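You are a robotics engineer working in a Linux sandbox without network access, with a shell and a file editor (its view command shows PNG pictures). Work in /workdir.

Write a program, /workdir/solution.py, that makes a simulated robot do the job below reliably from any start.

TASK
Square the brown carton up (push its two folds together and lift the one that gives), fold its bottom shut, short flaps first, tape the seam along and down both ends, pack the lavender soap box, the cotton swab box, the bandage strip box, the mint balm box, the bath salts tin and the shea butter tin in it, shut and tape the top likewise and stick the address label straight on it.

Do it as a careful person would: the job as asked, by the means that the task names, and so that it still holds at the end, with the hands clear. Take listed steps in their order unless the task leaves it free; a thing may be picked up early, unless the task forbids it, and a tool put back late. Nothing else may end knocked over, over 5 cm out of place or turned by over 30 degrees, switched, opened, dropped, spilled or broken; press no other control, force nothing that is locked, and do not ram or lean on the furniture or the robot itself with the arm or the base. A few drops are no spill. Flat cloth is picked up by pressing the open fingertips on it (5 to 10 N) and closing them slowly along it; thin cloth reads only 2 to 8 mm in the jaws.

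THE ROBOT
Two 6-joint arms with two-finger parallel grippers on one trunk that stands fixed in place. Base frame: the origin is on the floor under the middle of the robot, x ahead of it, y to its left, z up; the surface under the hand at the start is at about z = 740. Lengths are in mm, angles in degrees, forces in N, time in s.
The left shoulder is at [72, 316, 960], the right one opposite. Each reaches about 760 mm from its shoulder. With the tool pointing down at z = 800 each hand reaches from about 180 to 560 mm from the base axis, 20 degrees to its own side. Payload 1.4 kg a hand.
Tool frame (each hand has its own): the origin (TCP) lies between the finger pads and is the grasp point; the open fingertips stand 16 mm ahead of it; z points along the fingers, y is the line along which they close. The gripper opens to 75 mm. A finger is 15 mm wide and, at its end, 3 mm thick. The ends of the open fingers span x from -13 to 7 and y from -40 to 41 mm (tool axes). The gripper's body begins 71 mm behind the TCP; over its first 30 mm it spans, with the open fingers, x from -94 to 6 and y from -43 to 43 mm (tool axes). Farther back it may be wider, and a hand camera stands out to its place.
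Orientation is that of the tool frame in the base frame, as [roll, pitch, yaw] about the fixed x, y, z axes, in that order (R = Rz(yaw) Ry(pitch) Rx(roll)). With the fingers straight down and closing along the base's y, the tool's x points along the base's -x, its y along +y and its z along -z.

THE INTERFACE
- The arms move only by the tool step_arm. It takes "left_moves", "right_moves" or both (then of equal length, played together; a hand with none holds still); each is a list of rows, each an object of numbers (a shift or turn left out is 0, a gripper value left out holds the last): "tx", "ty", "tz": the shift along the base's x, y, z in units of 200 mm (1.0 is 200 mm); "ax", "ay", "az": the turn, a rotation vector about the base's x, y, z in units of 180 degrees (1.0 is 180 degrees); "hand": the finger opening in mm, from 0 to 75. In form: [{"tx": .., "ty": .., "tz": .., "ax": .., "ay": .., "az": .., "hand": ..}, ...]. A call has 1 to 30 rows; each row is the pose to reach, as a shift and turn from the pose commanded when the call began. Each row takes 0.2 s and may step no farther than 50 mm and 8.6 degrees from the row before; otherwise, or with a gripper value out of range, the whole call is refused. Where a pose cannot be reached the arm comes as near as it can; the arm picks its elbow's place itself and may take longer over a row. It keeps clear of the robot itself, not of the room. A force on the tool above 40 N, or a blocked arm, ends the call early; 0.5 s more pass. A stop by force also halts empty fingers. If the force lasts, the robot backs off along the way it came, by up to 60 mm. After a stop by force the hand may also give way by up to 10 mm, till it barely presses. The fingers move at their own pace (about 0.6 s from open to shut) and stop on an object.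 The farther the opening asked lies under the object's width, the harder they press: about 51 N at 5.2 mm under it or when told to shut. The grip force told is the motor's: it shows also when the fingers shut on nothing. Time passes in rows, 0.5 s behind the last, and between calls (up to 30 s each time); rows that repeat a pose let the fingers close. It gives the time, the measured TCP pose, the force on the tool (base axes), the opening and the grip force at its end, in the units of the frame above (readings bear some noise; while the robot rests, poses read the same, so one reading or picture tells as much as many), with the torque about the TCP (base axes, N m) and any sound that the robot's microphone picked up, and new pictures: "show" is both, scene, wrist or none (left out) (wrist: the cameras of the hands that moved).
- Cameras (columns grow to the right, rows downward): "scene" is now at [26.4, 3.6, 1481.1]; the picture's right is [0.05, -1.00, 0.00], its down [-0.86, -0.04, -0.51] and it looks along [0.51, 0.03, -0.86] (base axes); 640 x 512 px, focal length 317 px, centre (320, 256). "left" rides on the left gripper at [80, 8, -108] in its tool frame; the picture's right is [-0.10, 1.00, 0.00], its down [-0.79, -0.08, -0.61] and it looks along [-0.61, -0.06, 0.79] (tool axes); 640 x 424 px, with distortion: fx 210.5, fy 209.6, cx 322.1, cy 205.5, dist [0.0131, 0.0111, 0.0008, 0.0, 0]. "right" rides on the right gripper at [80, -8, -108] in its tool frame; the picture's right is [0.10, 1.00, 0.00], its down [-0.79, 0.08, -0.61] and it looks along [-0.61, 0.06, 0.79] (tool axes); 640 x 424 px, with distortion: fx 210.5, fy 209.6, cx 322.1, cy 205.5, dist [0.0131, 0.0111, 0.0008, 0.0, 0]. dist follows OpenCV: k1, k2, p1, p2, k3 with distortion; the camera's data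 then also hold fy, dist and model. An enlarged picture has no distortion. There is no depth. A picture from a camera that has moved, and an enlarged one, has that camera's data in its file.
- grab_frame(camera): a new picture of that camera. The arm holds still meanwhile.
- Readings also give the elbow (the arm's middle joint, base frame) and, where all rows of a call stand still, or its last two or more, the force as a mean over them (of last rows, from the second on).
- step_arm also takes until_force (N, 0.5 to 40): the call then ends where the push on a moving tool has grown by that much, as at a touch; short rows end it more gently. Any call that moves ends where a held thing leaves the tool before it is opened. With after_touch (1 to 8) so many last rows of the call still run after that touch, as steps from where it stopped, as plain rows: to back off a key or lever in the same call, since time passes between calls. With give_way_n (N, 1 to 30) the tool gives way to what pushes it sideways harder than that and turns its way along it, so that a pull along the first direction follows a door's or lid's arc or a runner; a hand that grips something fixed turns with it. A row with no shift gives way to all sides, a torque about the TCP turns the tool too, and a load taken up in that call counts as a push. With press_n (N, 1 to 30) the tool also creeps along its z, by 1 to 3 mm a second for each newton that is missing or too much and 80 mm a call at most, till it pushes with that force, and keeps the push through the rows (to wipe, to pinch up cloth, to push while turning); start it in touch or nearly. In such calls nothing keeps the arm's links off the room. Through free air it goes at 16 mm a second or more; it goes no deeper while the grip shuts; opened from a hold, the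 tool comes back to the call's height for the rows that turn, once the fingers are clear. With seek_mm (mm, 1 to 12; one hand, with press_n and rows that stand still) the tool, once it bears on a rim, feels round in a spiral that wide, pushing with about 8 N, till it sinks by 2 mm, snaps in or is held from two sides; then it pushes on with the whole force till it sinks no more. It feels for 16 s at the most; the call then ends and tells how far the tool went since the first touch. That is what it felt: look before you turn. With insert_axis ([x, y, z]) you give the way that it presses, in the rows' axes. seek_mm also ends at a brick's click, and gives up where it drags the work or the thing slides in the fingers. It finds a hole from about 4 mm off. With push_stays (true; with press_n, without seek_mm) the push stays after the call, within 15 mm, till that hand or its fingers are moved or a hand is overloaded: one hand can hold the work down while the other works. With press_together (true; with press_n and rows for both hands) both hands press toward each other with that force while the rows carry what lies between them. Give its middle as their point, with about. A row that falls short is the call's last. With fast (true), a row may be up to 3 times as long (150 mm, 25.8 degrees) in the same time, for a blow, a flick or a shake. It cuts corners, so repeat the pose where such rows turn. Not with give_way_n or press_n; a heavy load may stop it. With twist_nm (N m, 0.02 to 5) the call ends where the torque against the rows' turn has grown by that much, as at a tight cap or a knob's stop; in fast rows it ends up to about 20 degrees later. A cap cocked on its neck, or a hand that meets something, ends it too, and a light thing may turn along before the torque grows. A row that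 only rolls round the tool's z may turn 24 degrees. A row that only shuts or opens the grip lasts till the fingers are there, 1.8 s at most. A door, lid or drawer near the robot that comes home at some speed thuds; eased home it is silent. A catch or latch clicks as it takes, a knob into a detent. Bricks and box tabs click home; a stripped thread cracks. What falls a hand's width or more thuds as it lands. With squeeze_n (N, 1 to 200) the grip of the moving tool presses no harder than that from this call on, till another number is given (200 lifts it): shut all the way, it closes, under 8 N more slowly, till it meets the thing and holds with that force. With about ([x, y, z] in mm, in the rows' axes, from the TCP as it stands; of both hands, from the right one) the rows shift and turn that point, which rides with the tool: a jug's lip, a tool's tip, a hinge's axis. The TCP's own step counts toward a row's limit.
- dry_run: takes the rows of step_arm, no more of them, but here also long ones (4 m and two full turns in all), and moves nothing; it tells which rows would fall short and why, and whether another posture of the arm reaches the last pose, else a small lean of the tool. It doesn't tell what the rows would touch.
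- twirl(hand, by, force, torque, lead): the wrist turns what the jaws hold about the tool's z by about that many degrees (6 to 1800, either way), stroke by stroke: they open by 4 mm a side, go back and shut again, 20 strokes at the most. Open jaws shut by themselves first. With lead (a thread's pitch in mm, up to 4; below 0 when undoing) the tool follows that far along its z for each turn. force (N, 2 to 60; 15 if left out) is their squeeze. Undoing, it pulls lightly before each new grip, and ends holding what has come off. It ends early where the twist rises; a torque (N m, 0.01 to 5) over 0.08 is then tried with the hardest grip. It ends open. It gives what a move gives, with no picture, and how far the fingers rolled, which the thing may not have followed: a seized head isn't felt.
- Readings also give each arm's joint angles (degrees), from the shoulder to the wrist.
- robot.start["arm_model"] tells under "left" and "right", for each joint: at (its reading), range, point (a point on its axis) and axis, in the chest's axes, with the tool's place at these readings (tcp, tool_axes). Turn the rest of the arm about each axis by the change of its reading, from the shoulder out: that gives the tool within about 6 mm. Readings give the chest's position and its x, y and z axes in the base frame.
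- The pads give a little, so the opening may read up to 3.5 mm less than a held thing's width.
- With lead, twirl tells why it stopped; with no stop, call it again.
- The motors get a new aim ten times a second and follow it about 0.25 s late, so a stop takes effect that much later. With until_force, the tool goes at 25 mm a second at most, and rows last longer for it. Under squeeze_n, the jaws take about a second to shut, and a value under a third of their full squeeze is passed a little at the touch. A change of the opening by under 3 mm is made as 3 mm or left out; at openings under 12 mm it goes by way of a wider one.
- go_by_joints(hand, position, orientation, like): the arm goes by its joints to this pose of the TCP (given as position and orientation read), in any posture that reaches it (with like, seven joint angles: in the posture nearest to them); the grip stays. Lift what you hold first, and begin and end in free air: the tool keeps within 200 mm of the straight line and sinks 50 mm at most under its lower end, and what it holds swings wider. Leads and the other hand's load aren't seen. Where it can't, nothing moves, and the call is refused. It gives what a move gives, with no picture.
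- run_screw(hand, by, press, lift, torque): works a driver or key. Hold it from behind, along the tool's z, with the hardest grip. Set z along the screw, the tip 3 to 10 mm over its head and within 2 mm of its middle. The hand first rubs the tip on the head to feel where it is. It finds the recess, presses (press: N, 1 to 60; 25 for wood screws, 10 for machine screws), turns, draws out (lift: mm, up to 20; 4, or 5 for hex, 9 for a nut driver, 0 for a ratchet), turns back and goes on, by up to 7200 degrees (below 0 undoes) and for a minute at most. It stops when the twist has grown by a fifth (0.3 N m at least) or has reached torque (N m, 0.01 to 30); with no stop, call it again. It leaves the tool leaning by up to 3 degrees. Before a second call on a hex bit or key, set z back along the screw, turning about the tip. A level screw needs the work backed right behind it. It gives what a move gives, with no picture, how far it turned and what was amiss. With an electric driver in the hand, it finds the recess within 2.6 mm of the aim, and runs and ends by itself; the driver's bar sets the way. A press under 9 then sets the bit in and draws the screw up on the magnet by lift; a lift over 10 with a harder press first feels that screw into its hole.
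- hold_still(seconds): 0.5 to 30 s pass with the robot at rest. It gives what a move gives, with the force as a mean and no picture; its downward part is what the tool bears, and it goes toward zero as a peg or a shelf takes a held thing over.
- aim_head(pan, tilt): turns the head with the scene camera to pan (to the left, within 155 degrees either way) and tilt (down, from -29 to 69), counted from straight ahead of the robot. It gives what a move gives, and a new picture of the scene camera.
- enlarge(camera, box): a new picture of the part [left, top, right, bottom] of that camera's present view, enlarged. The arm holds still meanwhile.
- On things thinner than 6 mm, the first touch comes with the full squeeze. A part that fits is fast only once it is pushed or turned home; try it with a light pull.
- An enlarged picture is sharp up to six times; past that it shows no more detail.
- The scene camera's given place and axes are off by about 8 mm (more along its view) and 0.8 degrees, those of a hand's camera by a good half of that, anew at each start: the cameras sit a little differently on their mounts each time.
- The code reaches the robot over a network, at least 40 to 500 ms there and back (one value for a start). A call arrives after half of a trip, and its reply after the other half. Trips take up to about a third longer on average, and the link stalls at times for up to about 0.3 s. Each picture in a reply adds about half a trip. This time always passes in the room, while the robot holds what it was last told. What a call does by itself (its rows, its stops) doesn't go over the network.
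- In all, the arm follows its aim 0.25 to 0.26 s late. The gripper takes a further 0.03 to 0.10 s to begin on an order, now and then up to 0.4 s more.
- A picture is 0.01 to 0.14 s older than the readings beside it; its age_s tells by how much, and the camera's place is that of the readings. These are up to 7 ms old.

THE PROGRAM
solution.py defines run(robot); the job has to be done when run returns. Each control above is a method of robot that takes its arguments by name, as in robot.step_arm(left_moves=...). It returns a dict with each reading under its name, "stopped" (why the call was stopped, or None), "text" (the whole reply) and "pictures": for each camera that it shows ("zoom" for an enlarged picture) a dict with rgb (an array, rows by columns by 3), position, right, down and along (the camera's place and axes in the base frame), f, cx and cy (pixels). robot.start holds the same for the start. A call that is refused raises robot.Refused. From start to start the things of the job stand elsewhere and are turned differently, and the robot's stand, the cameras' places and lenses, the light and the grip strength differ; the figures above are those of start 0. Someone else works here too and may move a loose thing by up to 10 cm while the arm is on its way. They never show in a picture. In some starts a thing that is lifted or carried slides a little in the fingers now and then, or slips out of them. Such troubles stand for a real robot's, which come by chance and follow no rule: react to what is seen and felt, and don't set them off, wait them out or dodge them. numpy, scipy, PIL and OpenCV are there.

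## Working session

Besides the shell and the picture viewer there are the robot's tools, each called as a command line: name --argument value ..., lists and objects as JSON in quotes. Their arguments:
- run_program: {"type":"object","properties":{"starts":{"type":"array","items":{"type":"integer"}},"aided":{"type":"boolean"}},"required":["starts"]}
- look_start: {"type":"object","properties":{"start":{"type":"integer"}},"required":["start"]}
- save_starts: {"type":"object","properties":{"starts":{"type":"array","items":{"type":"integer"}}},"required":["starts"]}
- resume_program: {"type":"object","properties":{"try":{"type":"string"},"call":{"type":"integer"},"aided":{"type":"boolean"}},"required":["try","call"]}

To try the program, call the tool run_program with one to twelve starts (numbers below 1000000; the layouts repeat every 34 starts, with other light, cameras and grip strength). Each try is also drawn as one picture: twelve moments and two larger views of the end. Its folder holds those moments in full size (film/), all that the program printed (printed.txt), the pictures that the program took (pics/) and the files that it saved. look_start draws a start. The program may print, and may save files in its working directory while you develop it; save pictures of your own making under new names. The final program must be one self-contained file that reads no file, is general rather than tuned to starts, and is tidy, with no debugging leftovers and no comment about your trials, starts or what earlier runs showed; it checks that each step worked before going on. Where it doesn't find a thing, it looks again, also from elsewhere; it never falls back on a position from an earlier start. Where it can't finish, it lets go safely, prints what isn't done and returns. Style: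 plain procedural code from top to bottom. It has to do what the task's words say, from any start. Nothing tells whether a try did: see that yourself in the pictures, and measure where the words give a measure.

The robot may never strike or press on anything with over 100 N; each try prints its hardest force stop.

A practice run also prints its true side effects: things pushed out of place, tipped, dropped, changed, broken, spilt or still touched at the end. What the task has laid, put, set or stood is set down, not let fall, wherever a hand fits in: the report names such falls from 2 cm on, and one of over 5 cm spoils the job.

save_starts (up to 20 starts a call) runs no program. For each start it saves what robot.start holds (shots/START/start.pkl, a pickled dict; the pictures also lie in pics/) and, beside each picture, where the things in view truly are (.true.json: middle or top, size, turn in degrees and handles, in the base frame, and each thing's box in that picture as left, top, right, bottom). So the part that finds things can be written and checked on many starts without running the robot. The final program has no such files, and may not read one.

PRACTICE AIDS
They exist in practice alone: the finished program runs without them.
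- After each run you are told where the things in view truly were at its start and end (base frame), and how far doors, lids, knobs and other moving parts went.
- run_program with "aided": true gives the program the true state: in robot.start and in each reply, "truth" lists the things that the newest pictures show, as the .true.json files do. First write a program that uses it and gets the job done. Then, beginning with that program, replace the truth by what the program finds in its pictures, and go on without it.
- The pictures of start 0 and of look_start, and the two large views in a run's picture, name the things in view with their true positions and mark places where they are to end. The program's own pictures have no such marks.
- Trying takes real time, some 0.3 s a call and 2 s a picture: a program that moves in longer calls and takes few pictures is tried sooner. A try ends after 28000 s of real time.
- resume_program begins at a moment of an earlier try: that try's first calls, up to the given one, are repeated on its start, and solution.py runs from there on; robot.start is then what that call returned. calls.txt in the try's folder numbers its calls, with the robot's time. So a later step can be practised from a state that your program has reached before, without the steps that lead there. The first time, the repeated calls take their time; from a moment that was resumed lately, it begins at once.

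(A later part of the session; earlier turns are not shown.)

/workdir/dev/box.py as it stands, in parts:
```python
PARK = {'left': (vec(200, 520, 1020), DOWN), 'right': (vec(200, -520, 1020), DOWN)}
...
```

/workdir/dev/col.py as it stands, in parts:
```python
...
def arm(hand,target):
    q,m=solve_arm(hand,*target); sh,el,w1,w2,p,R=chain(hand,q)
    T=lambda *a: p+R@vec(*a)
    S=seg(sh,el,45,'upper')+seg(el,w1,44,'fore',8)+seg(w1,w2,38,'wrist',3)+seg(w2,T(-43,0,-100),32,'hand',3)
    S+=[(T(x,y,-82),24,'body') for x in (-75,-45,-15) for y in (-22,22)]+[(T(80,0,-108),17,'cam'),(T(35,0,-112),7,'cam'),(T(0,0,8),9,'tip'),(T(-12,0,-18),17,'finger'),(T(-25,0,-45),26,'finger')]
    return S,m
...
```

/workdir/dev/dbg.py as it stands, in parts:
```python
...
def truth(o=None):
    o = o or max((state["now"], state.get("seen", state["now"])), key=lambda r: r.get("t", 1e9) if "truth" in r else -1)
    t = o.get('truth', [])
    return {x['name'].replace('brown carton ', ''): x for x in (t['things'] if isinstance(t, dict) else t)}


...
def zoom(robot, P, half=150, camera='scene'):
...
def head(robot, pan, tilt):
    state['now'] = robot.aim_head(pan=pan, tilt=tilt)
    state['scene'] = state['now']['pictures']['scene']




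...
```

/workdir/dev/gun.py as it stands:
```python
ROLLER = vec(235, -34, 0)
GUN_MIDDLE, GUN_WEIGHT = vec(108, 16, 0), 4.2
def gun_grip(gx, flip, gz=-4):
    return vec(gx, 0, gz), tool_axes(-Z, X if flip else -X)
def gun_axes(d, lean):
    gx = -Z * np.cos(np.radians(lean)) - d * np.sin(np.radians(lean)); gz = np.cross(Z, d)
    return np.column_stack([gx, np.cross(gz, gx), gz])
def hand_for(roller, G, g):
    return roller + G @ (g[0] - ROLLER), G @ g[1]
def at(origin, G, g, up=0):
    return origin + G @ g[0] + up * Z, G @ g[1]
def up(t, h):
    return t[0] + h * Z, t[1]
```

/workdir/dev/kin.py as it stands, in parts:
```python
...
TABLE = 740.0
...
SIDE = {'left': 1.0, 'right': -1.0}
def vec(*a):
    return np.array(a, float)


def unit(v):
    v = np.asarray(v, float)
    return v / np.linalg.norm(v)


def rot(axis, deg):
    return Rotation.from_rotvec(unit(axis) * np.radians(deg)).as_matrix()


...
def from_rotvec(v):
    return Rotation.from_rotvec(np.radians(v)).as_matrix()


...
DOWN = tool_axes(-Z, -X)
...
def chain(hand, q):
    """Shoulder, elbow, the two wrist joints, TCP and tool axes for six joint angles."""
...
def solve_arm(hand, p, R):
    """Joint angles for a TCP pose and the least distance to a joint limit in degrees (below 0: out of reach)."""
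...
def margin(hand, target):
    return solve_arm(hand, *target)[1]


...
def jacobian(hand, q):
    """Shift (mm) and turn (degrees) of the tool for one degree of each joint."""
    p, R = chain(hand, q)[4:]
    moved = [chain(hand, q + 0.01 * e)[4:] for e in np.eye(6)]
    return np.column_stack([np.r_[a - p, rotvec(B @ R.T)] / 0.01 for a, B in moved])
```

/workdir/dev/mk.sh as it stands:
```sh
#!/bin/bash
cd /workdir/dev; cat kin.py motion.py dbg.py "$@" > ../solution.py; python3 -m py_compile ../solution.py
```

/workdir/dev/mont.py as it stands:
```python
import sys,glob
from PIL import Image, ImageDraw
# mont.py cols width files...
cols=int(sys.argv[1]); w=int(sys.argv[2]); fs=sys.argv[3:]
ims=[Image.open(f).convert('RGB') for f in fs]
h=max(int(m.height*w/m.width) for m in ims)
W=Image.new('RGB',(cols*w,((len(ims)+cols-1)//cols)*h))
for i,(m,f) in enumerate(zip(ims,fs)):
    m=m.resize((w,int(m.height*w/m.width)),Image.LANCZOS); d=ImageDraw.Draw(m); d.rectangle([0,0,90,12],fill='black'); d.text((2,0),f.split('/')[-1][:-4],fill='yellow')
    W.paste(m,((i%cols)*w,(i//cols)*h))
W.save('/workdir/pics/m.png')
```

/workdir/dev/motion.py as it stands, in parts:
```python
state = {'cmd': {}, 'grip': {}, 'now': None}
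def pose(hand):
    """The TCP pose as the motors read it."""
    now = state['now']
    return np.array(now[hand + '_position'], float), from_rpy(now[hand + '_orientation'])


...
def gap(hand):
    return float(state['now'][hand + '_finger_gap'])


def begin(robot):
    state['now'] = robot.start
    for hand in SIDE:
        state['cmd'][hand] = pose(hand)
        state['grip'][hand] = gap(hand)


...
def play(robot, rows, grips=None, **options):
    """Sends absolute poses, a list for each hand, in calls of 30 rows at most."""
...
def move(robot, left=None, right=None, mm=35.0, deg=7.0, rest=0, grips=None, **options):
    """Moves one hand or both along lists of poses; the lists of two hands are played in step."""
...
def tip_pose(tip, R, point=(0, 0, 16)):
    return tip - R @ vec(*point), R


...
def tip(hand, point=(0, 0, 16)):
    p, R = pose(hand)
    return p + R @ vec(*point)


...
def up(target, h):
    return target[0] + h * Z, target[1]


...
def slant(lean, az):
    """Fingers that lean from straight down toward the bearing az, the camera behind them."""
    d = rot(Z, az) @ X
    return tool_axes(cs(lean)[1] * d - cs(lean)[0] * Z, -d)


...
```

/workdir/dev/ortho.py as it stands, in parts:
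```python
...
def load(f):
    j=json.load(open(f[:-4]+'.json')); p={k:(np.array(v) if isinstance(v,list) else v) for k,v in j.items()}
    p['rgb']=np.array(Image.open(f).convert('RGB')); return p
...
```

```bash
cd /workdir; cat > dev/cal3.py <<'E'
exec(open('/workdir/dev/kin.py').read())
import pickle,sys
np.set_printoptions(suppress=True,linewidth=200)
def grav(q):
    # torque proxies: hand mass at wrist-ish, forearm mass
    def U(q):
        sh,el,w1,w2,p,R=chain('left',q); return 0.8*(w2+R@vec(0,0,80))[2]+0.7*w1[2]+1.0*(el+w1)[2]/2+1.0*el[2]
    return np.array([(U(q+.01*e)-U(q))/.01 for e in np.eye(6)])*0.00981*57.3
for run in ('060_start25','060_start18'):
    out=[o for o in pickle.load(open(f'/workdir/runs/{run}/res2.pkl','rb')) if o[2]>0.72]
    for mode in ('none','offsets','offsets+mount','offsets+mount+flex','offsets+mount+flex+lash'):
        def f(x):
            r=[]
            for q,e,g,n,p,R,qc in out:
                dq=x[:6]+(x[12:18]*np.tanh(grav(q)*[1,.3,.3,1,1,1]) if 'flex' in mode else 0)+(x[18:24]*np.tanh((qc-q)/.2) if 'lash' in mode else 0)
                m=jacobian('left',q)@dq*(mode!='none')
                if 'mount' in mode: m=m+np.r_[R@(x[6:9]+np.cross(np.radians(x[9:12]),-vec(80,8,-108))),R@x[9:12]]
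                r.append((e-m)*[1,1,1,3,3,3])
            return np.r_[np.ravel(r),x/np.r_[[4]*6,[4]*3,[.5]*3,[1]*12]]
        s=least_squares(f,np.zeros(24),loss='soft_l1'); r=s.fun[:-24].reshape(-1,6)/[1,1,1,3,3,3]
        print(run,mode,'rms',np.sqrt((r**2).mean(0)).round(1),'\n    ',s.x.round(1))
E
python3 dev/cal3.py
```

```text
060_start25 none rms [6.4 4.9 1.6 1.3 2.  5.1] 
     [0. 0. 0. 0. 0. 0. 0. 0. 0. 0. 0. 0. 0. 0. 0. 0. 0. 0. 0. 0. 0. 0. 0. 0.]
060_start25 offsets rms [3.3 4.1 1.4 0.3 0.3 0.2] 
     [ 0.4  1.3 -1.7  1.9  1.4  5.7  0.   0.   0.   0.   0.   0.   0.   0.   0.   0.   0.   0.   0.   0.   0.   0.   0.   0. ]
060_start25 offsets+mount rms [1.5 1.1 1.5 0.3 0.3 0.2] 
     [ 0.1  0.9 -0.5  1.1  1.3  5.4 -5.3 -3.3 -2.4 -0.1  0.1  0.   0.   0.   0.   0.   0.   0.   0.   0.   0.   0.   0.   0. ]
060_start25 offsets+mount+flex rms [1.  0.9 0.8 0.3 0.3 0.2] 
     [ 0.1  3.5 -1.2  1.4  1.2  5.3 -4.9 -3.3 -0.5 -0.1  0.1  0.  -0.   2.8 -0.4 -1.   0.6  0.   0.   0.   0.   0.   0.   0. ]
060_start25 offsets+mount+flex+lash rms [0.9 0.9 0.7 0.3 0.3 0.2] 
     [ 0.1  2.7 -1.1  1.3  1.2  5.3 -5.  -3.4 -0.8 -0.1  0.1  0.   0.   1.9 -0.3 -0.9  0.5  0.   0.  -0.1  0.1 -0.   0.1  0. ]
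060_start18 none rms [3.5 1.5 3.3 0.8 2.2 1.3] 
     [0. 0. 0. 0. 0. 0. 0. 0. 0. 0. 0. 0. 0. 0. 0. 0. 0. 0. 0. 0. 0. 0. 0. 0.]
060_start18 offsets rms [1.6 1.1 1.4 0.3 0.2 0.1] 
     [ 0.6  1.  -0.9  1.7  1.4  1.6  0.   0.   0.   0.   0.   0.   0.   0.   0.   0.   0.   0.   0.   0.   0.   0.   0.   0. ]
060_start18 offsets+mount rms [1.5 1.  1.2 0.2 0.2 0.1] 
     [ 0.7  0.9 -1.   1.7  1.4  1.7  0.6  0.8  0.7  0.1  0.3 -0.   0.   0.   0.   0.   0.   0.   0.   0.   0.   0.   0.   0. ]
060_start18 offsets+mount+flex rms [1.2 0.9 1.1 0.2 0.3 0.1] 
     [ 0.7  1.3 -1.4  1.8  1.5  1.6  0.8  0.8  1.7  0.1  0.3 -0.   0.   0.4 -0.2 -1.  -0.1  0.   0.   0.   0.   0.   0.   0. ]
060_start18 offsets+mount+flex+lash rms [1.3 0.8 0.8 0.1 0.3 0.1] 
     [ 0.6  1.3 -1.5  1.9  1.4  1.6  1.   0.8  2.3  0.1  0.3 -0.   0.   0.4 -0.2 -0.9  0.3  0.  -0.1 -0.   0.1 -0.  -0.1 -0.1]
```

```bash
cd /workdir/dev
cat > t17.py <<'E'
exec(open('col.py').read()); exec(open('motion.py').read())
np.set_printoptions(suppress=True,linewidth=200)
CAM=vec(28,0,1485); C=np.column_stack([-Y,vec(-.829,0,-.559),vec(.559,0,-.829)])
def ray(P,x):
    d=(P-CAM-x[:3])@(from_rotvec(x[3:6])@C); return d[:2]/d[2]*750
def jac(f,n=18):
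    z=np.zeros(n); f0=f(z); return np.column_stack([(f(z+1e-3*e)-f0)/1e-3 for e in np.eye(n)])
def tips(h,q,x):
    p,R=chain(h,q+(x[6:12] if h=='left' else x[12:]))[4:]
    return [p+R@vec(-2,s*39,16) for s in(-1,1)]
def make(h,g):
    x,y,z,lean,az,roll=g; s=SIDE[h]
    foot=vec(x,s*y+10,740); P=foot+(CAM-foot)*(z-740)/(CAM[2]-740)
    return tip_pose(P,slant(lean,s*az)@rot(Z,s*roll))
def good(h,t):
    S,m=arm(h,t)
    if m<10: return False
    d=unit(t[0]-CAM)
    if abs(d@t[1][:,1])>.55 or abs(d@t[1][:,2])>.72: return False
    if min(s[0][2]-s[1] for s in S)<790: return False
    for s_ in (-1,1):
        P=t[0]+t[1]@vec(-2,39*s_,16); d=unit(P-CAM)
        for c,r,n in S:
            if n not in('tip','finger') and np.linalg.norm(np.cross(c-CAM,d))<r+22: return False
    return True
rng=np.random.default_rng(0); cand=[]
while len(cand)<250:
    g=(rng.choice([300,380,460]),rng.choice([-130,0,130]),rng.choice([830,950,1080]),rng.choice([0,20,40,60,80]),rng.choice(np.arange(-120,31,30)),rng.choice(np.arange(-90,91,45)))
    if all(good(h,make(h,(g[0]+dx,g[1]+dy)+g[2:])) for h in SIDE for dx,dy in((0,0),(60,70),(-40,-60))):
        J=np.vstack([jac(lambda x:np.ravel([ray(P,x) for P in tips(h,solve_arm(h,*make(h,g))[0],x)])) for h in SIDE])
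        W=np.linalg.inv(np.linalg.cholesky(np.kron(np.eye(2),np.kron(np.ones((2,2)),np.eye(2))*1.2**2)+np.eye(8)*.5**2))
        cand.append((g,W@J))
tasks=[('left',vec(400,0,770),slant(35,-135)),('left',vec(400,0,770),slant(35,45)),('left',vec(450,400,770),slant(35,0)),('left',vec(400,60,900),slant(70,-66)),('left',vec(380,150,742),DOWN),
       ('right',vec(380,-200,742),DOWN),('right',vec(400,-380,778),DOWN),('right',vec(450,-420,824),slant(70,0)),('right',vec(450,-50,1050),slant(90,50)),('right',vec(500,-120,900),slant(50,110))]
G=[]
for h,P,R in tasks:
    q=solve_arm(h,P,R)[0]
    def f(x):
        d=from_rotvec(x[3:6])@(P-CAM); o=CAM+x[:3]; seen=o+d*(P[2]-o[2])/d[2]
        return chain(h,q+(x[6:12] if h=='left' else x[12:]))[4]-seen
    G.append(jac(f))
G=np.vstack(G); I=np.diag(1/np.r_[[6]*3,[.8]*3,[1,1,1,1.5,1.5,4]*2]**2)
def err(I): return np.sqrt(np.diag(G@np.linalg.inv(I)@G.T)).reshape(-1,3)
print(err(I).round(1).T); sel=[]
for k in range(9):
    i=min((i for i in range(len(cand)) if i not in sel),key=lambda i:(err(I+cand[i][1].T@cand[i][1])**2).sum()); sel.append(i); I=I+cand[i][1].T@cand[i][1]
    print([int(a) for a in cand[i][0]],np.sqrt((err(I)**2).mean(0)).round(1))
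print(err(I).round(1).T); print(np.sqrt(np.diag(np.linalg.inv(I))).round(2))
E
python3 t17.py
```

```text
[[17.3 16.9 19.1 16.1 17.6 17.8 18.3 17.9 15.9 17.5]
 [15.5 16.1 18.6 13.4 15.8 15.9 17.6 18.8 12.9 15.2]
 [ 8.5  8.6  8.4 10.   6.5  6.1  6.5  9.6 11.7  9.1]]
[460, 130, 830, 60, -90, 0] [5.  3.2 5.8]
[300, 130, 1080, 60, -90, 45] [3.5 2.2 3.3]
[300, -130, 1080, 80, -120, 0] [2.2 1.7 2.2]
[300, 130, 1080, 80, -30, 0] [2.  1.5 1.7]
[300, -130, 950, 80, -90, 45] [1.7 1.2 1.4]
[460, 130, 830, 60, -90, 0] [1.5 1.1 1.4]
[300, 130, 1080, 80, -60, 0] [1.4 1.  1.3]
[300, -130, 1080, 80, -120, 45] [1.3 1.  1.2]
[300, 130, 830, 60, -90, 0] [1.2 0.9 1.2]
[[0.9 1.1 1.4 0.9 1.  1.  1.3 1.5 1.4 1.3]
 [0.8 0.9 1.1 0.6 0.8 0.9 1.  1.1 0.7 0.8]
 [1.3 1.2 1.1 1.2 1.  0.9 1.  1.3 1.2 1.3]]
[1.07 1.04 0.91 0.1  0.14 0.09 0.13 0.21 0.2  0.26 0.18 0.29 0.13 0.21 0.21 0.27 0.18 0.28]
```

```bash
cd /workdir/dev; python3 - <<'E'
s=open('t17.py').read()
s=s.replace("[830,950,1080]","[870,970,1080]").replace("while len(cand)<250","while len(cand)<330").replace("    if all(good(","    if g not in [c[0] for c in cand] and all(good(").replace("((0,0),(60,70),(-40,-60))","((0,0),(110,70),(-30,-90))")
s=s.replace("for k in range(9):","for k in range(10):").replace("if i not in sel)","if i not in sel and (k not in (2,5,8) or cand[i][0][3]<=20) and (k!=7 or cand[i][0][3]==40))")
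s=s.replace("while len(cand)<330:","for _ in range(9000):")
open('t17.py','w').write(s)
E
python3 t17.py | tail -15
```

```text
[[17.3 16.9 19.1 16.1 17.6 17.8 18.3 17.9 15.9 17.5]
 [15.5 16.1 18.6 13.4 15.8 15.9 17.6 18.8 12.9 15.2]
 [ 8.5  8.6  8.4 10.   6.5  6.1  6.5  9.6 11.7  9.1]]
[380, 130, 870, 60, -90, 0] [5.1 3.4 6. ]
[300, 130, 1080, 60, -90, 45] [3.9 2.4 3.2]Traceback (most recent call last):
  File "/workdir/dev/t17.py", line 46, in <module>
    i=min((i for i in range(len(cand)) if i not in sel and (k not in (2,5,8) or cand[i][0][3]<=20) and (k!=7 or cand[i][0][3]==40)),key=lambda i:(err(I+cand[i][1].T@cand[i][1])**2).sum()); sel.append(i); I=I+cand[i][1].T@cand[i][1]
ValueError: min() iterable argument is empty
```

```bash
cd /workdir/dev; sed -i 's/abs(d@t\[1\]\[:,2\])>.72/abs(d@t[1][:,2])>.86/; s/np.arange(-120,31,30)/np.arange(-150,31,30)/; s/<r+22/<r+14/; s/if m<10/if m<5/' t17.py; python3 t17.py | tail -15
```

```text
[[17.3 16.9 19.1 16.1 17.6 17.8 18.3 17.9 15.9 17.5]
 [15.5 16.1 18.6 13.4 15.8 15.9 17.6 18.8 12.9 15.2]
 [ 8.5  8.6  8.4 10.   6.5  6.1  6.5  9.6 11.7  9.1]]
[380, 130, 870, 60, -90, 0] [5.1 3.4 6. ]
[300, 130, 1080, 80, -90, 45] [3.6 2.4 3.6]
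[380, 130, 870, 20, -90, -90] [2.2 1.8 2.8]
[300, 0, 1080, 80, -60, 45] [1.9 1.4 1.7]
[300, -130, 1080, 80, -120, 0] [1.6 1.3 1.5]Traceback (most recent call last):
  File "/workdir/dev/t17.py", line 46, in <module>
    i=min((i for i in range(len(cand)) if i not in sel and (k not in (2,5,8) or cand[i][0][3]<=20) and (k!=7 or cand[i][0][3]==40)),key=lambda i:(err(I+cand[i][1].T@cand[i][1])**2).sum()); sel.append(i); I=I+cand[i][1].T@cand[i][1]
ValueError: min() iterable argument is empty
```

```bash
cd /workdir/dev; cat > e22.py <<'E'
SHOWS = ((-60, 130, 870, 60, -90, 0), (-60, 130, 870, 20, -90, -90), (-140, 60, 900, 10, -90, -90), (20, 100, 870, 40, -90, -45), (-60, 0, 870, 45, -60, 0),
         (-140, -130, 970, 80, -90, 45), (-140, -130, 1080, 80, -120, 0), (-140, 0, 1080, 80, -60, 45), (-140, 130, 1080, 80, -30, 0), (-140, 130, 1080, 80, -90, 45))
def run(robot):
    begin(robot)
    move(robot, left=up(pose('left'), 50), right=up(pose('right'), 50))
    move(robot, **PARK)
    head(robot, 0, 56)
    T = truth(); lab = vec(*T['address label']['centre'])
    cam = np.array(state['scene']['position'])
    log = {'truth': T, 'wide': state['scene'], 'shows': []}
    log['right'] = zoom(robot, lab + vec(0, 60, -40), 240)['pictures']['zoom']
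    log['mid'] = zoom(robot, lab + vec(-20, 420, -84), 320)['pictures']['zoom']
    log['left'] = zoom(robot, lab + vec(0, 800, -70), 260)['pictures']['zoom']
    for hand, s in SIDE.items():
        for x, y, z, lean, az, roll in SHOWS:
            foot = vec(lab[0] + x, lab[1] + 400 + s * y, TABLE)
            P = foot + (cam - foot) * (z - TABLE) / (cam[2] - TABLE)
            t = tip_pose(P, slant(lean, s * az) @ rot(Z, s * roll))
            move(robot, **{hand: t}, rest=1, mm=45, deg=8)
            if state['now']['stopped'] or margin(hand, t) < 0: print(hand, z, lean, round(margin(hand, t)), state['now']['stopped'])
            o = zoom(robot, tip(hand, (0, 0, 0)), 110)
            log['shows'].append((hand, pose(hand), gap(hand), o['pictures']['zoom'], state['cmd'][hand]))
        move(robot, **{hand: PARK[hand]})
    pickle.dump(log, open('cal.pkl', 'wb'))
E
./mk.sh box.py pack.py e22.py
```

```text
(no output)
```

run_program --starts '[25,18,1,28]' --aided true

```text
start 25: the program ran to its end; ended at 75 s after 48 calls; force stops 0; side effects: none; picture: runs/061_start25/film.png
truly, at the start (base frame, mm): brown carton middle [318.0, -38.0, 742.0], turned -85.0 degrees; lavender soap box middle [360.0, 359.0, 763.0], turned 5.0 degrees; brown carton inside top [276.0, -41.0, 818.0], turned -85.0 degrees; cotton swab box middle [470.0, 369.0, 764.0], turned 5.0 degrees; bandage strip box middle [368.0, 275.0, 762.0], turned 5.0 degrees; mint balm box middle [477.0, 285.0, 766.0], turned 5.0 degrees; bath salts tin middle [375.0, 195.0, 773.0], turned 5.0 degrees; shea butter tin middle [485.0, 205.0, 766.0], turned 5.0 degrees; address label middle [430.0, -498.0, 824.0], turned -90.0 degrees; toiletries work board middle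 [423.0, 275.0, 744.0], turned 5.0 degrees; brown carton front bottom flap middle [232.0, -45.0, 742.0], turned to 0.0 degrees (shut 90.0, open 0.0); brown carton left bottom flap middle [233.0, -10.0, 748.0], turned to 0.0 degrees (shut 90.0, open 0.0); brown carton left wall middle [315.0, -3.0, 748.0], turned to 2.0 degrees (shut 90.0, open 0.0); brown carton back bottom flap middle [244.0, -194.0, 751.0], turned to 0.0 degrees (shut 90.0, open 0.0); brown carton back wall middle [330.0, -187.0, 751.0], turned to 178.0 degrees (shut 90.0, open 0.0); brown carton front top flap middle [404.0, -31.0, 742.0], turned to 0.0 degrees (shut 90.0, open 0.0)
truly, at the end (base frame, mm): brown carton middle [318.0, -38.0, 742.0], turned -85.0 degrees; lavender soap box middle [360.0, 359.0, 763.0], turned 5.0 degrees; brown carton inside top [276.0, -41.0, 818.0], turned -85.0 degrees; cotton swab box middle [470.0, 369.0, 764.0], turned 5.0 degrees; bandage strip box middle [368.0, 275.0, 762.0], turned 5.0 degrees; mint balm box middle [477.0, 285.0, 766.0], turned 5.0 degrees; bath salts tin middle [375.0, 195.0, 773.0], turned 5.0 degrees; shea butter tin middle [485.0, 205.0, 766.0], turned 5.0 degrees; address label middle [430.0, -498.0, 824.0], turned -90.0 degrees; brown carton back bottom flap middle [244.0, -194.0, 751.0], turned to 0.0 degrees (shut 90.0, open 0.0); brown carton front bottom flap middle [232.0, -45.0, 742.0], turned to 0.0 degrees (shut 90.0, open 0.0); brown carton back wall middle [330.0, -187.0, 751.0], turned to 178.0 degrees (shut 90.0, open 0.0); brown carton left bottom flap middle [233.0, -10.0, 748.0], turned to 0.0 degrees (shut 90.0, open 0.0); brown carton left wall middle [315.0, -3.0, 748.0], turned to 2.0 degrees (shut 90.0, open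 0.0); brown carton back top flap middle [416.0, -180.0, 751.0], turned to 0.0 degrees (shut 90.0, open 0.0); brown carton front top flap middle [404.0, -31.0, 742.0], turned to 0.0 degrees (shut 90.0, open 0.0)
truly, parts that move: brown carton front bottom flap turns from 90 (shut) to 0 (open) degrees: 0 at the start, 0 to 0 on the way, 0 at the end; brown carton left bottom flap turns from 90 (shut) to 0 (open) degrees: 0 at the start, 0 to 0 on the way, 0 at the end; brown carton left wall turns from 90 (shut) to 0 (open) degrees: 2 at the start, 2 to 2 on the way, 2 at the end; brown carton back bottom flap turns from 90 (shut) to 0 (open) degrees: 0 at the start, 0 to 0 on the way, 0 at the end; brown carton back wall turns from 90 (shut) to 0 (open) degrees: 178 at the start, 178 to 178 on the way, 178 at the end; brown carton front top flap turns from 90 (shut) to 0 (open) degrees: 0 at the start, 0 to 0 on the way, 0 at the end; brown carton left top flap turns from 90 (shut) to 0 (open) degrees: 0 at the start, 0 to 0 on the way, 0 at the end; brown carton back top flap turns from 90 (shut) to 0 (open) degrees: 0 at the start, 0 to 0 on the way, 0 at the end
right 1080 80 -11 None

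start 18: the program ran to its end; ended at 88 s after 48 calls; force stops 0; side effects: none; picture: runs/061_start18/film.png
truly, at the start (base frame, mm): brown carton middle [408.0, 16.0, 742.0], turned -90.0 degrees; lavender soap box middle [524.0, 419.0, 763.0], turned -74.0 degrees; brown carton inside top [366.0, 16.0, 818.0], turned -90.0 degrees; cotton swab box middle [554.0, 313.0, 764.0], turned -74.0 degrees; bandage strip box middle [442.0, 395.0, 762.0], turned -74.0 degrees; mint balm box middle [473.0, 290.0, 766.0], turned -74.0 degrees; bath salts tin middle [365.0, 373.0, 773.0], turned -74.0 degrees; shea butter tin middle [396.0, 267.0, 766.0], turned -74.0 degrees; address label middle [465.0, -442.0, 824.0], turned -88.0 degrees; brown carton back bottom flap middle [321.0, -134.0, 751.0], turned to 0.0 degrees (shut 90.0, open 0.0); brown carton front bottom flap middle [321.0, 16.0, 742.0], turned to 0.0 degrees (shut 90.0, open 0.0); brown carton left bottom flap middle [325.0, 51.0, 748.0], turned to 0.0 degrees (shut 90.0, open 0.0); brown carton back wall middle [407.0, -134.0, 751.0], turned to 178.0 degrees (shut 90.0, open 0.0); brown carton left wall middle [408.0, 51.0, 748.0], turned to 2.0 degrees (shut 90.0, open 0.0); toiletries work board middle [453.0, 341.0, 744.0], turned -74.0 degrees; brown carton back top flap middle [493.0, -134.0, 751.0], turned to 0.0 degrees (shut 90.0, open 0.0)
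truly, at the end (base frame, mm): brown carton middle [408.0, 16.0, 742.0], turned -90.0 degrees; lavender soap box middle [524.0, 419.0, 763.0], turned -74.0 degrees; brown carton inside top [366.0, 16.0, 818.0], turned -90.0 degrees; cotton swab box middle [554.0, 313.0, 764.0], turned -74.0 degrees; bandage strip box middle [442.0, 395.0, 762.0], turned -74.0 degrees; mint balm box middle [473.0, 290.0, 766.0], turned -74.0 degrees; bath salts tin middle [365.0, 373.0, 773.0], turned -74.0 degrees; shea butter tin middle [396.0, 267.0, 766.0], turned -74.0 degrees; address label middle [465.0, -442.0, 824.0], turned -88.0 degrees; brown carton back bottom flap middle [321.0, -134.0, 751.0], turned to 0.0 degrees (shut 90.0, open 0.0); brown carton back wall middle [407.0, -134.0, 751.0], turned to 178.0 degrees (shut 90.0, open 0.0); red tape gun middle [434.0, -317.0, 778.0], turned 2.0 degrees; toiletries work board middle [453.0, 341.0, 744.0], turned -74.0 degrees; brown carton front bottom flap middle [321.0, 16.0, 742.0], turned to 0.0 degrees (shut 90.0, open 0.0); packing work board middle [438.0, -380.0, 744.0], turned -88.0 degrees; brown carton left bottom flap middle [325.0, 51.0, 748.0], turned to 0.0 degrees (shut 90.0, open 0.0)
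truly, parts that move: brown carton back bottom flap turns from 90 (shut) to 0 (open) degrees: 0 at the start, 0 to 0 on the way, 0 at the end; brown carton front bottom flap turns from 90 (shut) to 0 (open) degrees: 0 at the start, 0 to 0 on the way, 0 at the end; brown carton left bottom flap turns from 90 (shut) to 0 (open) degrees: 0 at the start, 0 to 0 on the way, 0 at the end; brown carton back wall turns from 90 (shut) to 0 (open) degrees: 178 at the start, 178 to 178 on the way, 178 at the end; brown carton left wall turns from 90 (shut) to 0 (open) degrees: 2 at the start, 2 to 2 on the way, 2 at the end; brown carton back top flap turns from 90 (shut) to 0 (open) degrees: 0 at the start, 0 to 0 on the way, 0 at the end; brown carton left top flap turns from 90 (shut) to 0 (open) degrees: 0 at the start, 0 to 0 on the way, 0 at the end; brown carton front top flap turns from 90 (shut) to 0 (open) degrees: 0 at the start, 0 to 0 on the way, 0 at the end

start 1: the program ran to its end; ended at 75 s after 48 calls; force stops 0; side effects: none; picture: runs/061_start1/film.png
truly, at the start (base frame, mm): brown carton middle [471.0, 85.0, 742.0], turned -90.0 degrees; lavender soap box middle [694.0, 523.0, 763.0], turned -75.0 degrees; brown carton inside top [428.0, 85.0, 818.0], turned -90.0 degrees; cotton swab box middle [724.0, 417.0, 764.0], turned -75.0 degrees; bandage strip box middle [612.0, 500.0, 762.0], turned -75.0 degrees; mint balm box middle [642.0, 394.0, 766.0], turned -75.0 degrees; bath salts tin middle [535.0, 479.0, 773.0], turned -75.0 degrees; shea butter tin middle [564.0, 373.0, 766.0], turned -75.0 degrees; address label middle [530.0, -398.0, 824.0], turned -90.0 degrees; brown carton back bottom flap middle [384.0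, -65.0, 751.0], turned to 0.0 degrees (shut 90.0, open 0.0); brown carton front bottom flap middle [384.0, 85.0, 742.0], turned to 0.0 degrees (shut 90.0, open 0.0); brown carton left bottom flap middle [388.0, 120.0, 748.0], turned to 0.0 degrees (shut 90.0, open 0.0); brown carton back wall middle [470.0, -65.0, 751.0], turned to 178.0 degrees (shut 90.0, open 0.0); brown carton left wall middle [471.0, 120.0, 748.0], turned to 2.0 degrees (shut 90.0, open 0.0); brown carton back top flap middle [557.0, -65.0, 751.0], turned to 0.0 degrees (shut 90.0, open 0.0); brown carton front top flap middle [557.0, 85.0, 742.0], turned to 0.0 degrees (shut 90.0, open 0.0)
truly, at the end (base frame, mm): brown carton middle [471.0, 85.0, 742.0], turned -90.0 degrees; lavender soap box middle [694.0, 523.0, 763.0], turned -75.0 degrees; brown carton inside top [428.0, 85.0, 818.0], turned -90.0 degrees; cotton swab box middle [724.0, 417.0, 764.0], turned -75.0 degrees; bandage strip box middle [612.0, 500.0, 762.0], turned -75.0 degrees; mint balm box middle [642.0, 394.0, 766.0], turned -75.0 degrees; bath salts tin middle [535.0, 479.0, 773.0], turned -75.0 degrees; shea butter tin middle [564.0, 373.0, 766.0], turned -75.0 degrees; address label middle [530.0, -398.0, 824.0], turned -90.0 degrees; label feeder middle [556.0, -398.0, 786.0], turned -90.0 degrees; packing work board middle [505.0, -335.0, 744.0], turned -90.0 degrees
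truly, parts that move: brown carton back bottom flap turns from 90 (shut) to 0 (open) degrees: 0 at the start, 0 to 0 on the way, 0 at the end; brown carton front bottom flap turns from 90 (shut) to 0 (open) degrees: 0 at the start, 0 to 0 on the way, 0 at the end; brown carton left bottom flap turns from 90 (shut) to 0 (open) degrees: 0 at the start, 0 to 0 on the way, 0 at the end; brown carton back wall turns from 90 (shut) to 0 (open) degrees: 178 at the start, 178 to 178 on the way, 178 at the end; brown carton left wall turns from 90 (shut) to 0 (open) degrees: 2 at the start, 2 to 2 on the way, 2 at the end; brown carton back top flap turns from 90 (shut) to 0 (open) degrees: 0 at the start, 0 to 0 on the way, 0 at the end; brown carton front top flap turns from 90 (shut) to 0 (open) degrees: 0 at the start, 0 to 0 on the way, 0 at the end; brown carton left top flap turns from 90 (shut) to 0 (open) degrees: 0 at the start, 0 to 0 on the way, 0 at the end

start 28: the program ran to its end; ended at 69 s after 48 calls; force stops 0; side effects: none; picture: runs/061_start28/film.png
truly, at the start (base frame, mm): brown carton middle [501.0, 24.0, 742.0], turned -97.0 degrees; lavender soap box middle [563.0, 250.0, 763.0], turned -169.0 degrees; brown carton inside top [459.0, 30.0, 818.0], turned -97.0 degrees; cotton swab box middle [455.0, 229.0, 764.0], turned -169.0 degrees; bandage strip box middle [547.0, 333.0, 762.0], turned -169.0 degrees; mint balm box middle [439.0, 312.0, 766.0], turned -169.0 degrees; bath salts tin middle [532.0, 412.0, 773.0], turned -169.0 degrees; shea butter tin middle [424.0, 391.0, 766.0], turned -169.0 degrees; address label middle [593.0, -451.0, 824.0], turned -89.0 degrees; brown carton back bottom flap middle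 [397.0, -114.0, 751.0], turned to 0.0 degrees (shut 90.0, open 0.0); brown carton front bottom flap middle [416.0, 35.0, 742.0], turned to 0.0 degrees (shut 90.0, open 0.0); brown carton right bottom flap middle [396.0, -149.0, 744.0], turned to -0.0 degrees (shut 90.0, open 0.0); brown carton left bottom flap middle [424.0, 70.0, 748.0], turned to 0.0 degrees (shut 90.0, open 0.0); brown carton back wall middle [482.0, -124.0, 751.0], turned to 178.0 degrees (shut 90.0, open 0.0); brown carton left wall middle [506.0, 59.0, 748.0], turned to 2.0 degrees (shut 90.0, open 0.0); brown carton back top flap middle [568.0, -135.0, 751.0], turned to 0.0 degrees (shut 90.0, open 0.0)
truly, at the end (base frame, mm): brown carton middle [501.0, 24.0, 742.0], turned -97.0 degrees; lavender soap box middle [563.0, 250.0, 763.0], turned -169.0 degrees; brown carton inside top [459.0, 30.0, 818.0], turned -97.0 degrees; cotton swab box middle [455.0, 229.0, 764.0], turned -169.0 degrees; bandage strip box middle [547.0, 333.0, 762.0], turned -169.0 degrees; mint balm box middle [439.0, 312.0, 766.0], turned -169.0 degrees; bath salts tin middle [532.0, 412.0, 773.0], turned -169.0 degrees; shea butter tin middle [424.0, 391.0, 766.0], turned -169.0 degrees; address label middle [593.0, -451.0, 824.0], turned -89.0 degrees; toiletries work board middle [492.0, 328.0, 744.0], turned -169.0 degrees
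truly, parts that move: brown carton back bottom flap turns from 90 (shut) to 0 (open) degrees: 0 at the start, 0 to 0 on the way, 0 at the end; brown carton front bottom flap turns from 90 (shut) to 0 (open) degrees: 0 at the start, 0 to 0 on the way, 0 at the end; brown carton right bottom flap turns from 90 (shut) to 0 (open) degrees: -0 at the start, -0 to -0 on the way, -0 at the end; brown carton left bottom flap turns from 90 (shut) to 0 (open) degrees: 0 at the start, 0 to 0 on the way, 0 at the end; brown carton back wall turns from 90 (shut) to 0 (open) degrees: 178 at the start, 178 to 178 on the way, 178 at the end; brown carton left wall turns from 90 (shut) to 0 (open) degrees: 2 at the start, 2 to 2 on the way, 2 at the end; brown carton back top flap turns from 90 (shut) to 0 (open) degrees: 0 at the start, 0 to 0 on the way, 0 at the end; brown carton left top flap turns from 90 (shut) to 0 (open) degrees: 0 at the start, 0 to 0 on the way, 0 at the end
```

```bash
cd /workdir; python3 dev/mont.py 5 320 $(ls runs/061_start25/pics/*zoom.png | tail -20)
```

```text
(no output)
```

View /workdir/pics/m.png

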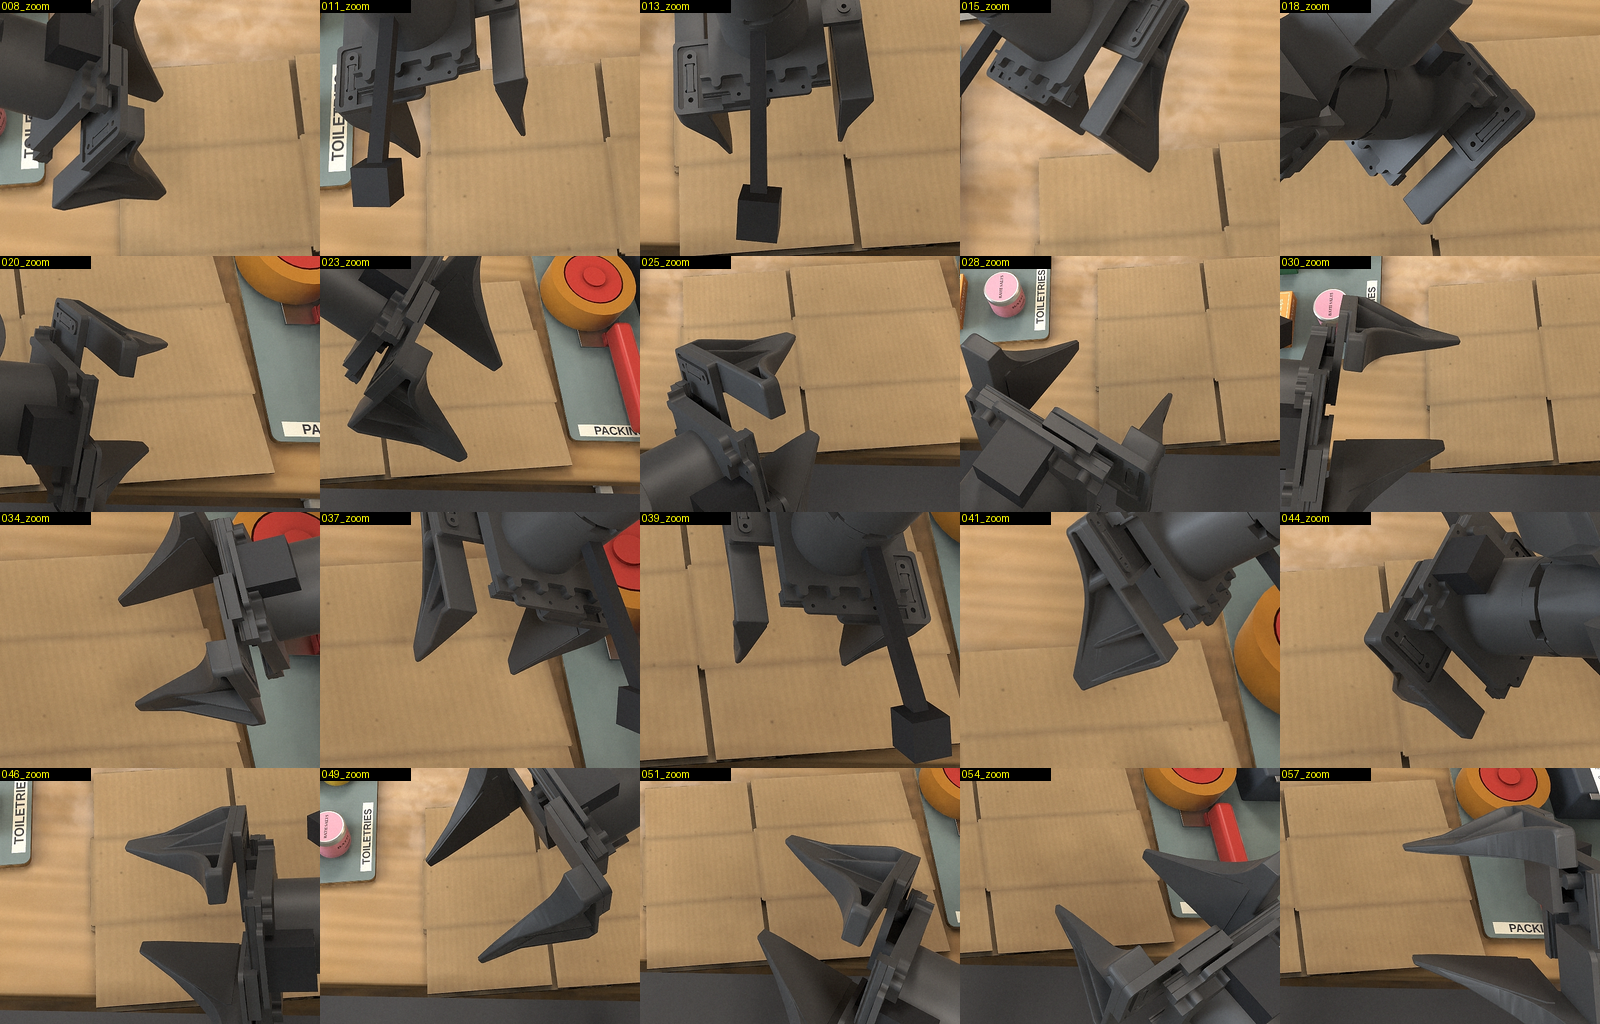

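```bash
cd /workdir/dev
cat > cam.py <<'E'
def corrected(picture, error=None):
    """A scene picture with the camera's place and axes (right, down, along) as calibrated."""
    error = state['camera error'] if error is None else error
    axes = from_rotvec(error[3:]) @ np.column_stack([picture[k] for k in ('right', 'down', 'along')])
    return {**picture, 'eye': picture['position'] + error[:3], 'axes': axes}


def project(view, points):
    d = (points - view['eye']) @ view['axes']
    return d[..., :2] / d[..., 2:] * view['f'] + [view['cx'] - 0.5, view['cy'] - 0.5]


def sighted(view, pixel, z):
    """The point at height z that a pixel shows."""
    ray = view['axes'] @ vec(pixel[0] + 0.5 - view['cx'], pixel[1] + 0.5 - view['cy'], view['f'])
    return view['eye'] + ray * (z - view['eye'][2]) / ray[2]


def px_per_mm(view, point):
    return view['f'] / ((point - view['eye']) @ view['axes'][:, 2])


def hsv(rgb, blur=1.0):
    """Hue in degrees, saturation and brightness from 0 to 1."""
    return cv2.cvtColor(cv2.GaussianBlur(rgb.astype('f4') / 255, (0, 0), blur), cv2.COLOR_RGB2HSV).transpose(2, 0, 1)


def finger_ends(p, R, opening):
    return np.array([p + R @ vec(TIP[0], s * (opening / 2 + TIP[1]), TIP[2]) for s in (-1, 1)])


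TIP = vec(0, 1.5, 16)


def find_fingertips(view, p, R, opening):
    """The pixels of the two open fingertips: dark points, about where they are expected and as far apart."""
    _, saturation, brightness = hsv(view['rgb'])
    wood = saturation > 0.25
    if wood.mean() < 0.1:
        return None
    dark = (saturation < 0.55 * np.median(saturation[wood])) & (brightness < 0.8 * np.median(brightness[wood]))
    dark = cv2.morphologyEx(dark.astype('u1'), cv2.MORPH_OPEN, np.ones((3, 3)))
    scale = px_per_mm(view, p)
    r = int(9 * scale)
    disc = cv2.getStructuringElement(cv2.MORPH_ELLIPSE, (2 * r + 1,) * 2).astype('f4')
    share = cv2.filter2D(dark.astype('f4'), -1, disc / disc.sum()) + 1 - dark
    corners = np.argwhere((share < 0.3) & (share > 0.07) & (share == cv2.erode(share, disc.astype('u1'))))[:, ::-1]
    pixels = np.argwhere(dark)[:, ::-1]
    ends, choices = finger_ends(p, R, opening), []
    for end, s in zip(ends, (-1, 1)):
        expected = project(view, end)
        way = unit(expected - project(view, end + R @ vec(-6, 3 * s, -20)))
        choices.append([])
        for corner in corners[np.linalg.norm(corners - expected, axis=1) < 50 * scale]:
            near = pixels[np.linalg.norm(pixels - corner, axis=1) < r]
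            if unit(corner - near.mean(0)) @ way > 0.85:
                point = near[near @ way > (near @ way).max() - 1.5 * scale].mean(0)
                choices[-1].append(point - expected)
    pairs = [(a, b) for a in choices[0] for b in choices[1] if np.linalg.norm(a - b) < 12 * scale]
    return project(view, ends) + min(pairs, key=lambda ab: np.linalg.norm(ab[0] - ab[1])) if pairs else None


def fit_errors(sightings):
    """The scene camera's error and each joint's offset that best explain where the fingertips were seen."""
    spread = np.r_[[6] * 3, [0.8] * 3, [1, 1, 1, 2, 2, 4] * 2]

    def misfit(x):
        rows = []
        for hand, q, opening, picture, seen in sightings:
            view = corrected(picture, x[:6])
            p, R = chain(hand, q + (x[6:12] if hand == 'left' else x[12:]))[4:]
            a, b = (project(view, finger_ends(p, R, opening)) - seen) / px_per_mm(view, p)
            rows += [(a + b) / 2.5, (a - b) / 0.8]
        return np.r_[np.ravel(rows), x / spread]
    fit = least_squares(misfit, least_squares(misfit, np.zeros(18), loss='soft_l1').x, loss='cauchy', f_scale=2)
    return fit.x, fit.fun[:-18].reshape(-1, 4)
E
cat > cal4.py <<'E'
for f in ('kin','motion','cam'): exec(open(f'/workdir/dev/{f}.py').read())
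import pickle,sys,glob
np.set_printoptions(suppress=True,linewidth=200)
state['camera error']=np.zeros(6)
D={}
for d in sorted(glob.glob('/workdir/runs/061*')):
    log=pickle.load(open(d+'/cal.pkl','rb')); S=[]; got=''
    for hand,(p,R),g,pic,cmd in log['shows']:
        s=find_fingertips(corrected(pic),p,R,g); got+='.x'[s is not None]
        if s is not None: S.append((hand,solve_arm(hand,p,R)[0],g,pic,s))
    D[d]=S; print(d[-8:],got)
for t in ((0,1.5,16),(-3,1.5,16),(3,1.5,16),(0,1.5,13),(0,1.5,19),(0,2.5,16),(0,.5,16)):
    TIP=vec(*t); F=[fit_errors(S) for S in D.values()]; r=np.vstack([f[1] for f in F])
    print(t,np.sqrt((r**2).mean(0)).round(2),np.log1p((r/2)**2).sum().round(1))
    if t==(0,1.5,16):
        for f in F: print('    ',f[0].round(1))
E
python3 cal4.py
```

```text
1_start1 ..x..xx.xx.x...xx.xx
_start18 .....xxxxx.xx..xxxxx
_start25 .xx..x..xxxxx...xxxx
_start28 xx.x.x.x.x.xx..xxx.x
(0, 1.5, 16) [0.75 0.83 1.34 1.28] 31.0
     [16.9 -3.  -8.6  0.6  0.8  0.   0.8  0.8 -0.1 -0.9 -0.2 -2.8 -0.5  0.8  0.2  0.6  1.4 -1.6]
     [-4.9  2.2  0.6 -0.3  0.3 -0.1 -0.3  0.5 -0.2  3.7  1.3  1.8  0.1  0.5  0.1  2.4  1.  -0. ]
     [ 4.7 -0.6  1.4 -1.1  0.6  0.8 -0.2 -0.1  0.9  1.2  0.6  4.4 -0.6  0.4  0.2  1.8 -0.2 -3.5]
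     [ 7.8 -3.4  4.6 -0.1  1.4  1.1 -1.4  0.6  0.9  1.1  0.1 -2.4  0.5  1.   0.  -1.2 -1.1  0.3]
(-3, 1.5, 16) [0.78 1.22 1.53 1.28] 39.4
(3, 1.5, 16) [0.9  1.01 1.21 1.31] 35.1
(0, 1.5, 13) [0.79 1.11 1.31 1.27] 35.4
(0, 1.5, 19) [1.44 1.23 1.42 1.35] 48.2
(0, 2.5, 16) [1.29 0.92 1.2  1.47] 41.0
(0, 0.5, 16) [0.89 0.78 1.71 1.21] 35.6<string>:17: RuntimeWarning: invalid value encountered in divide
```

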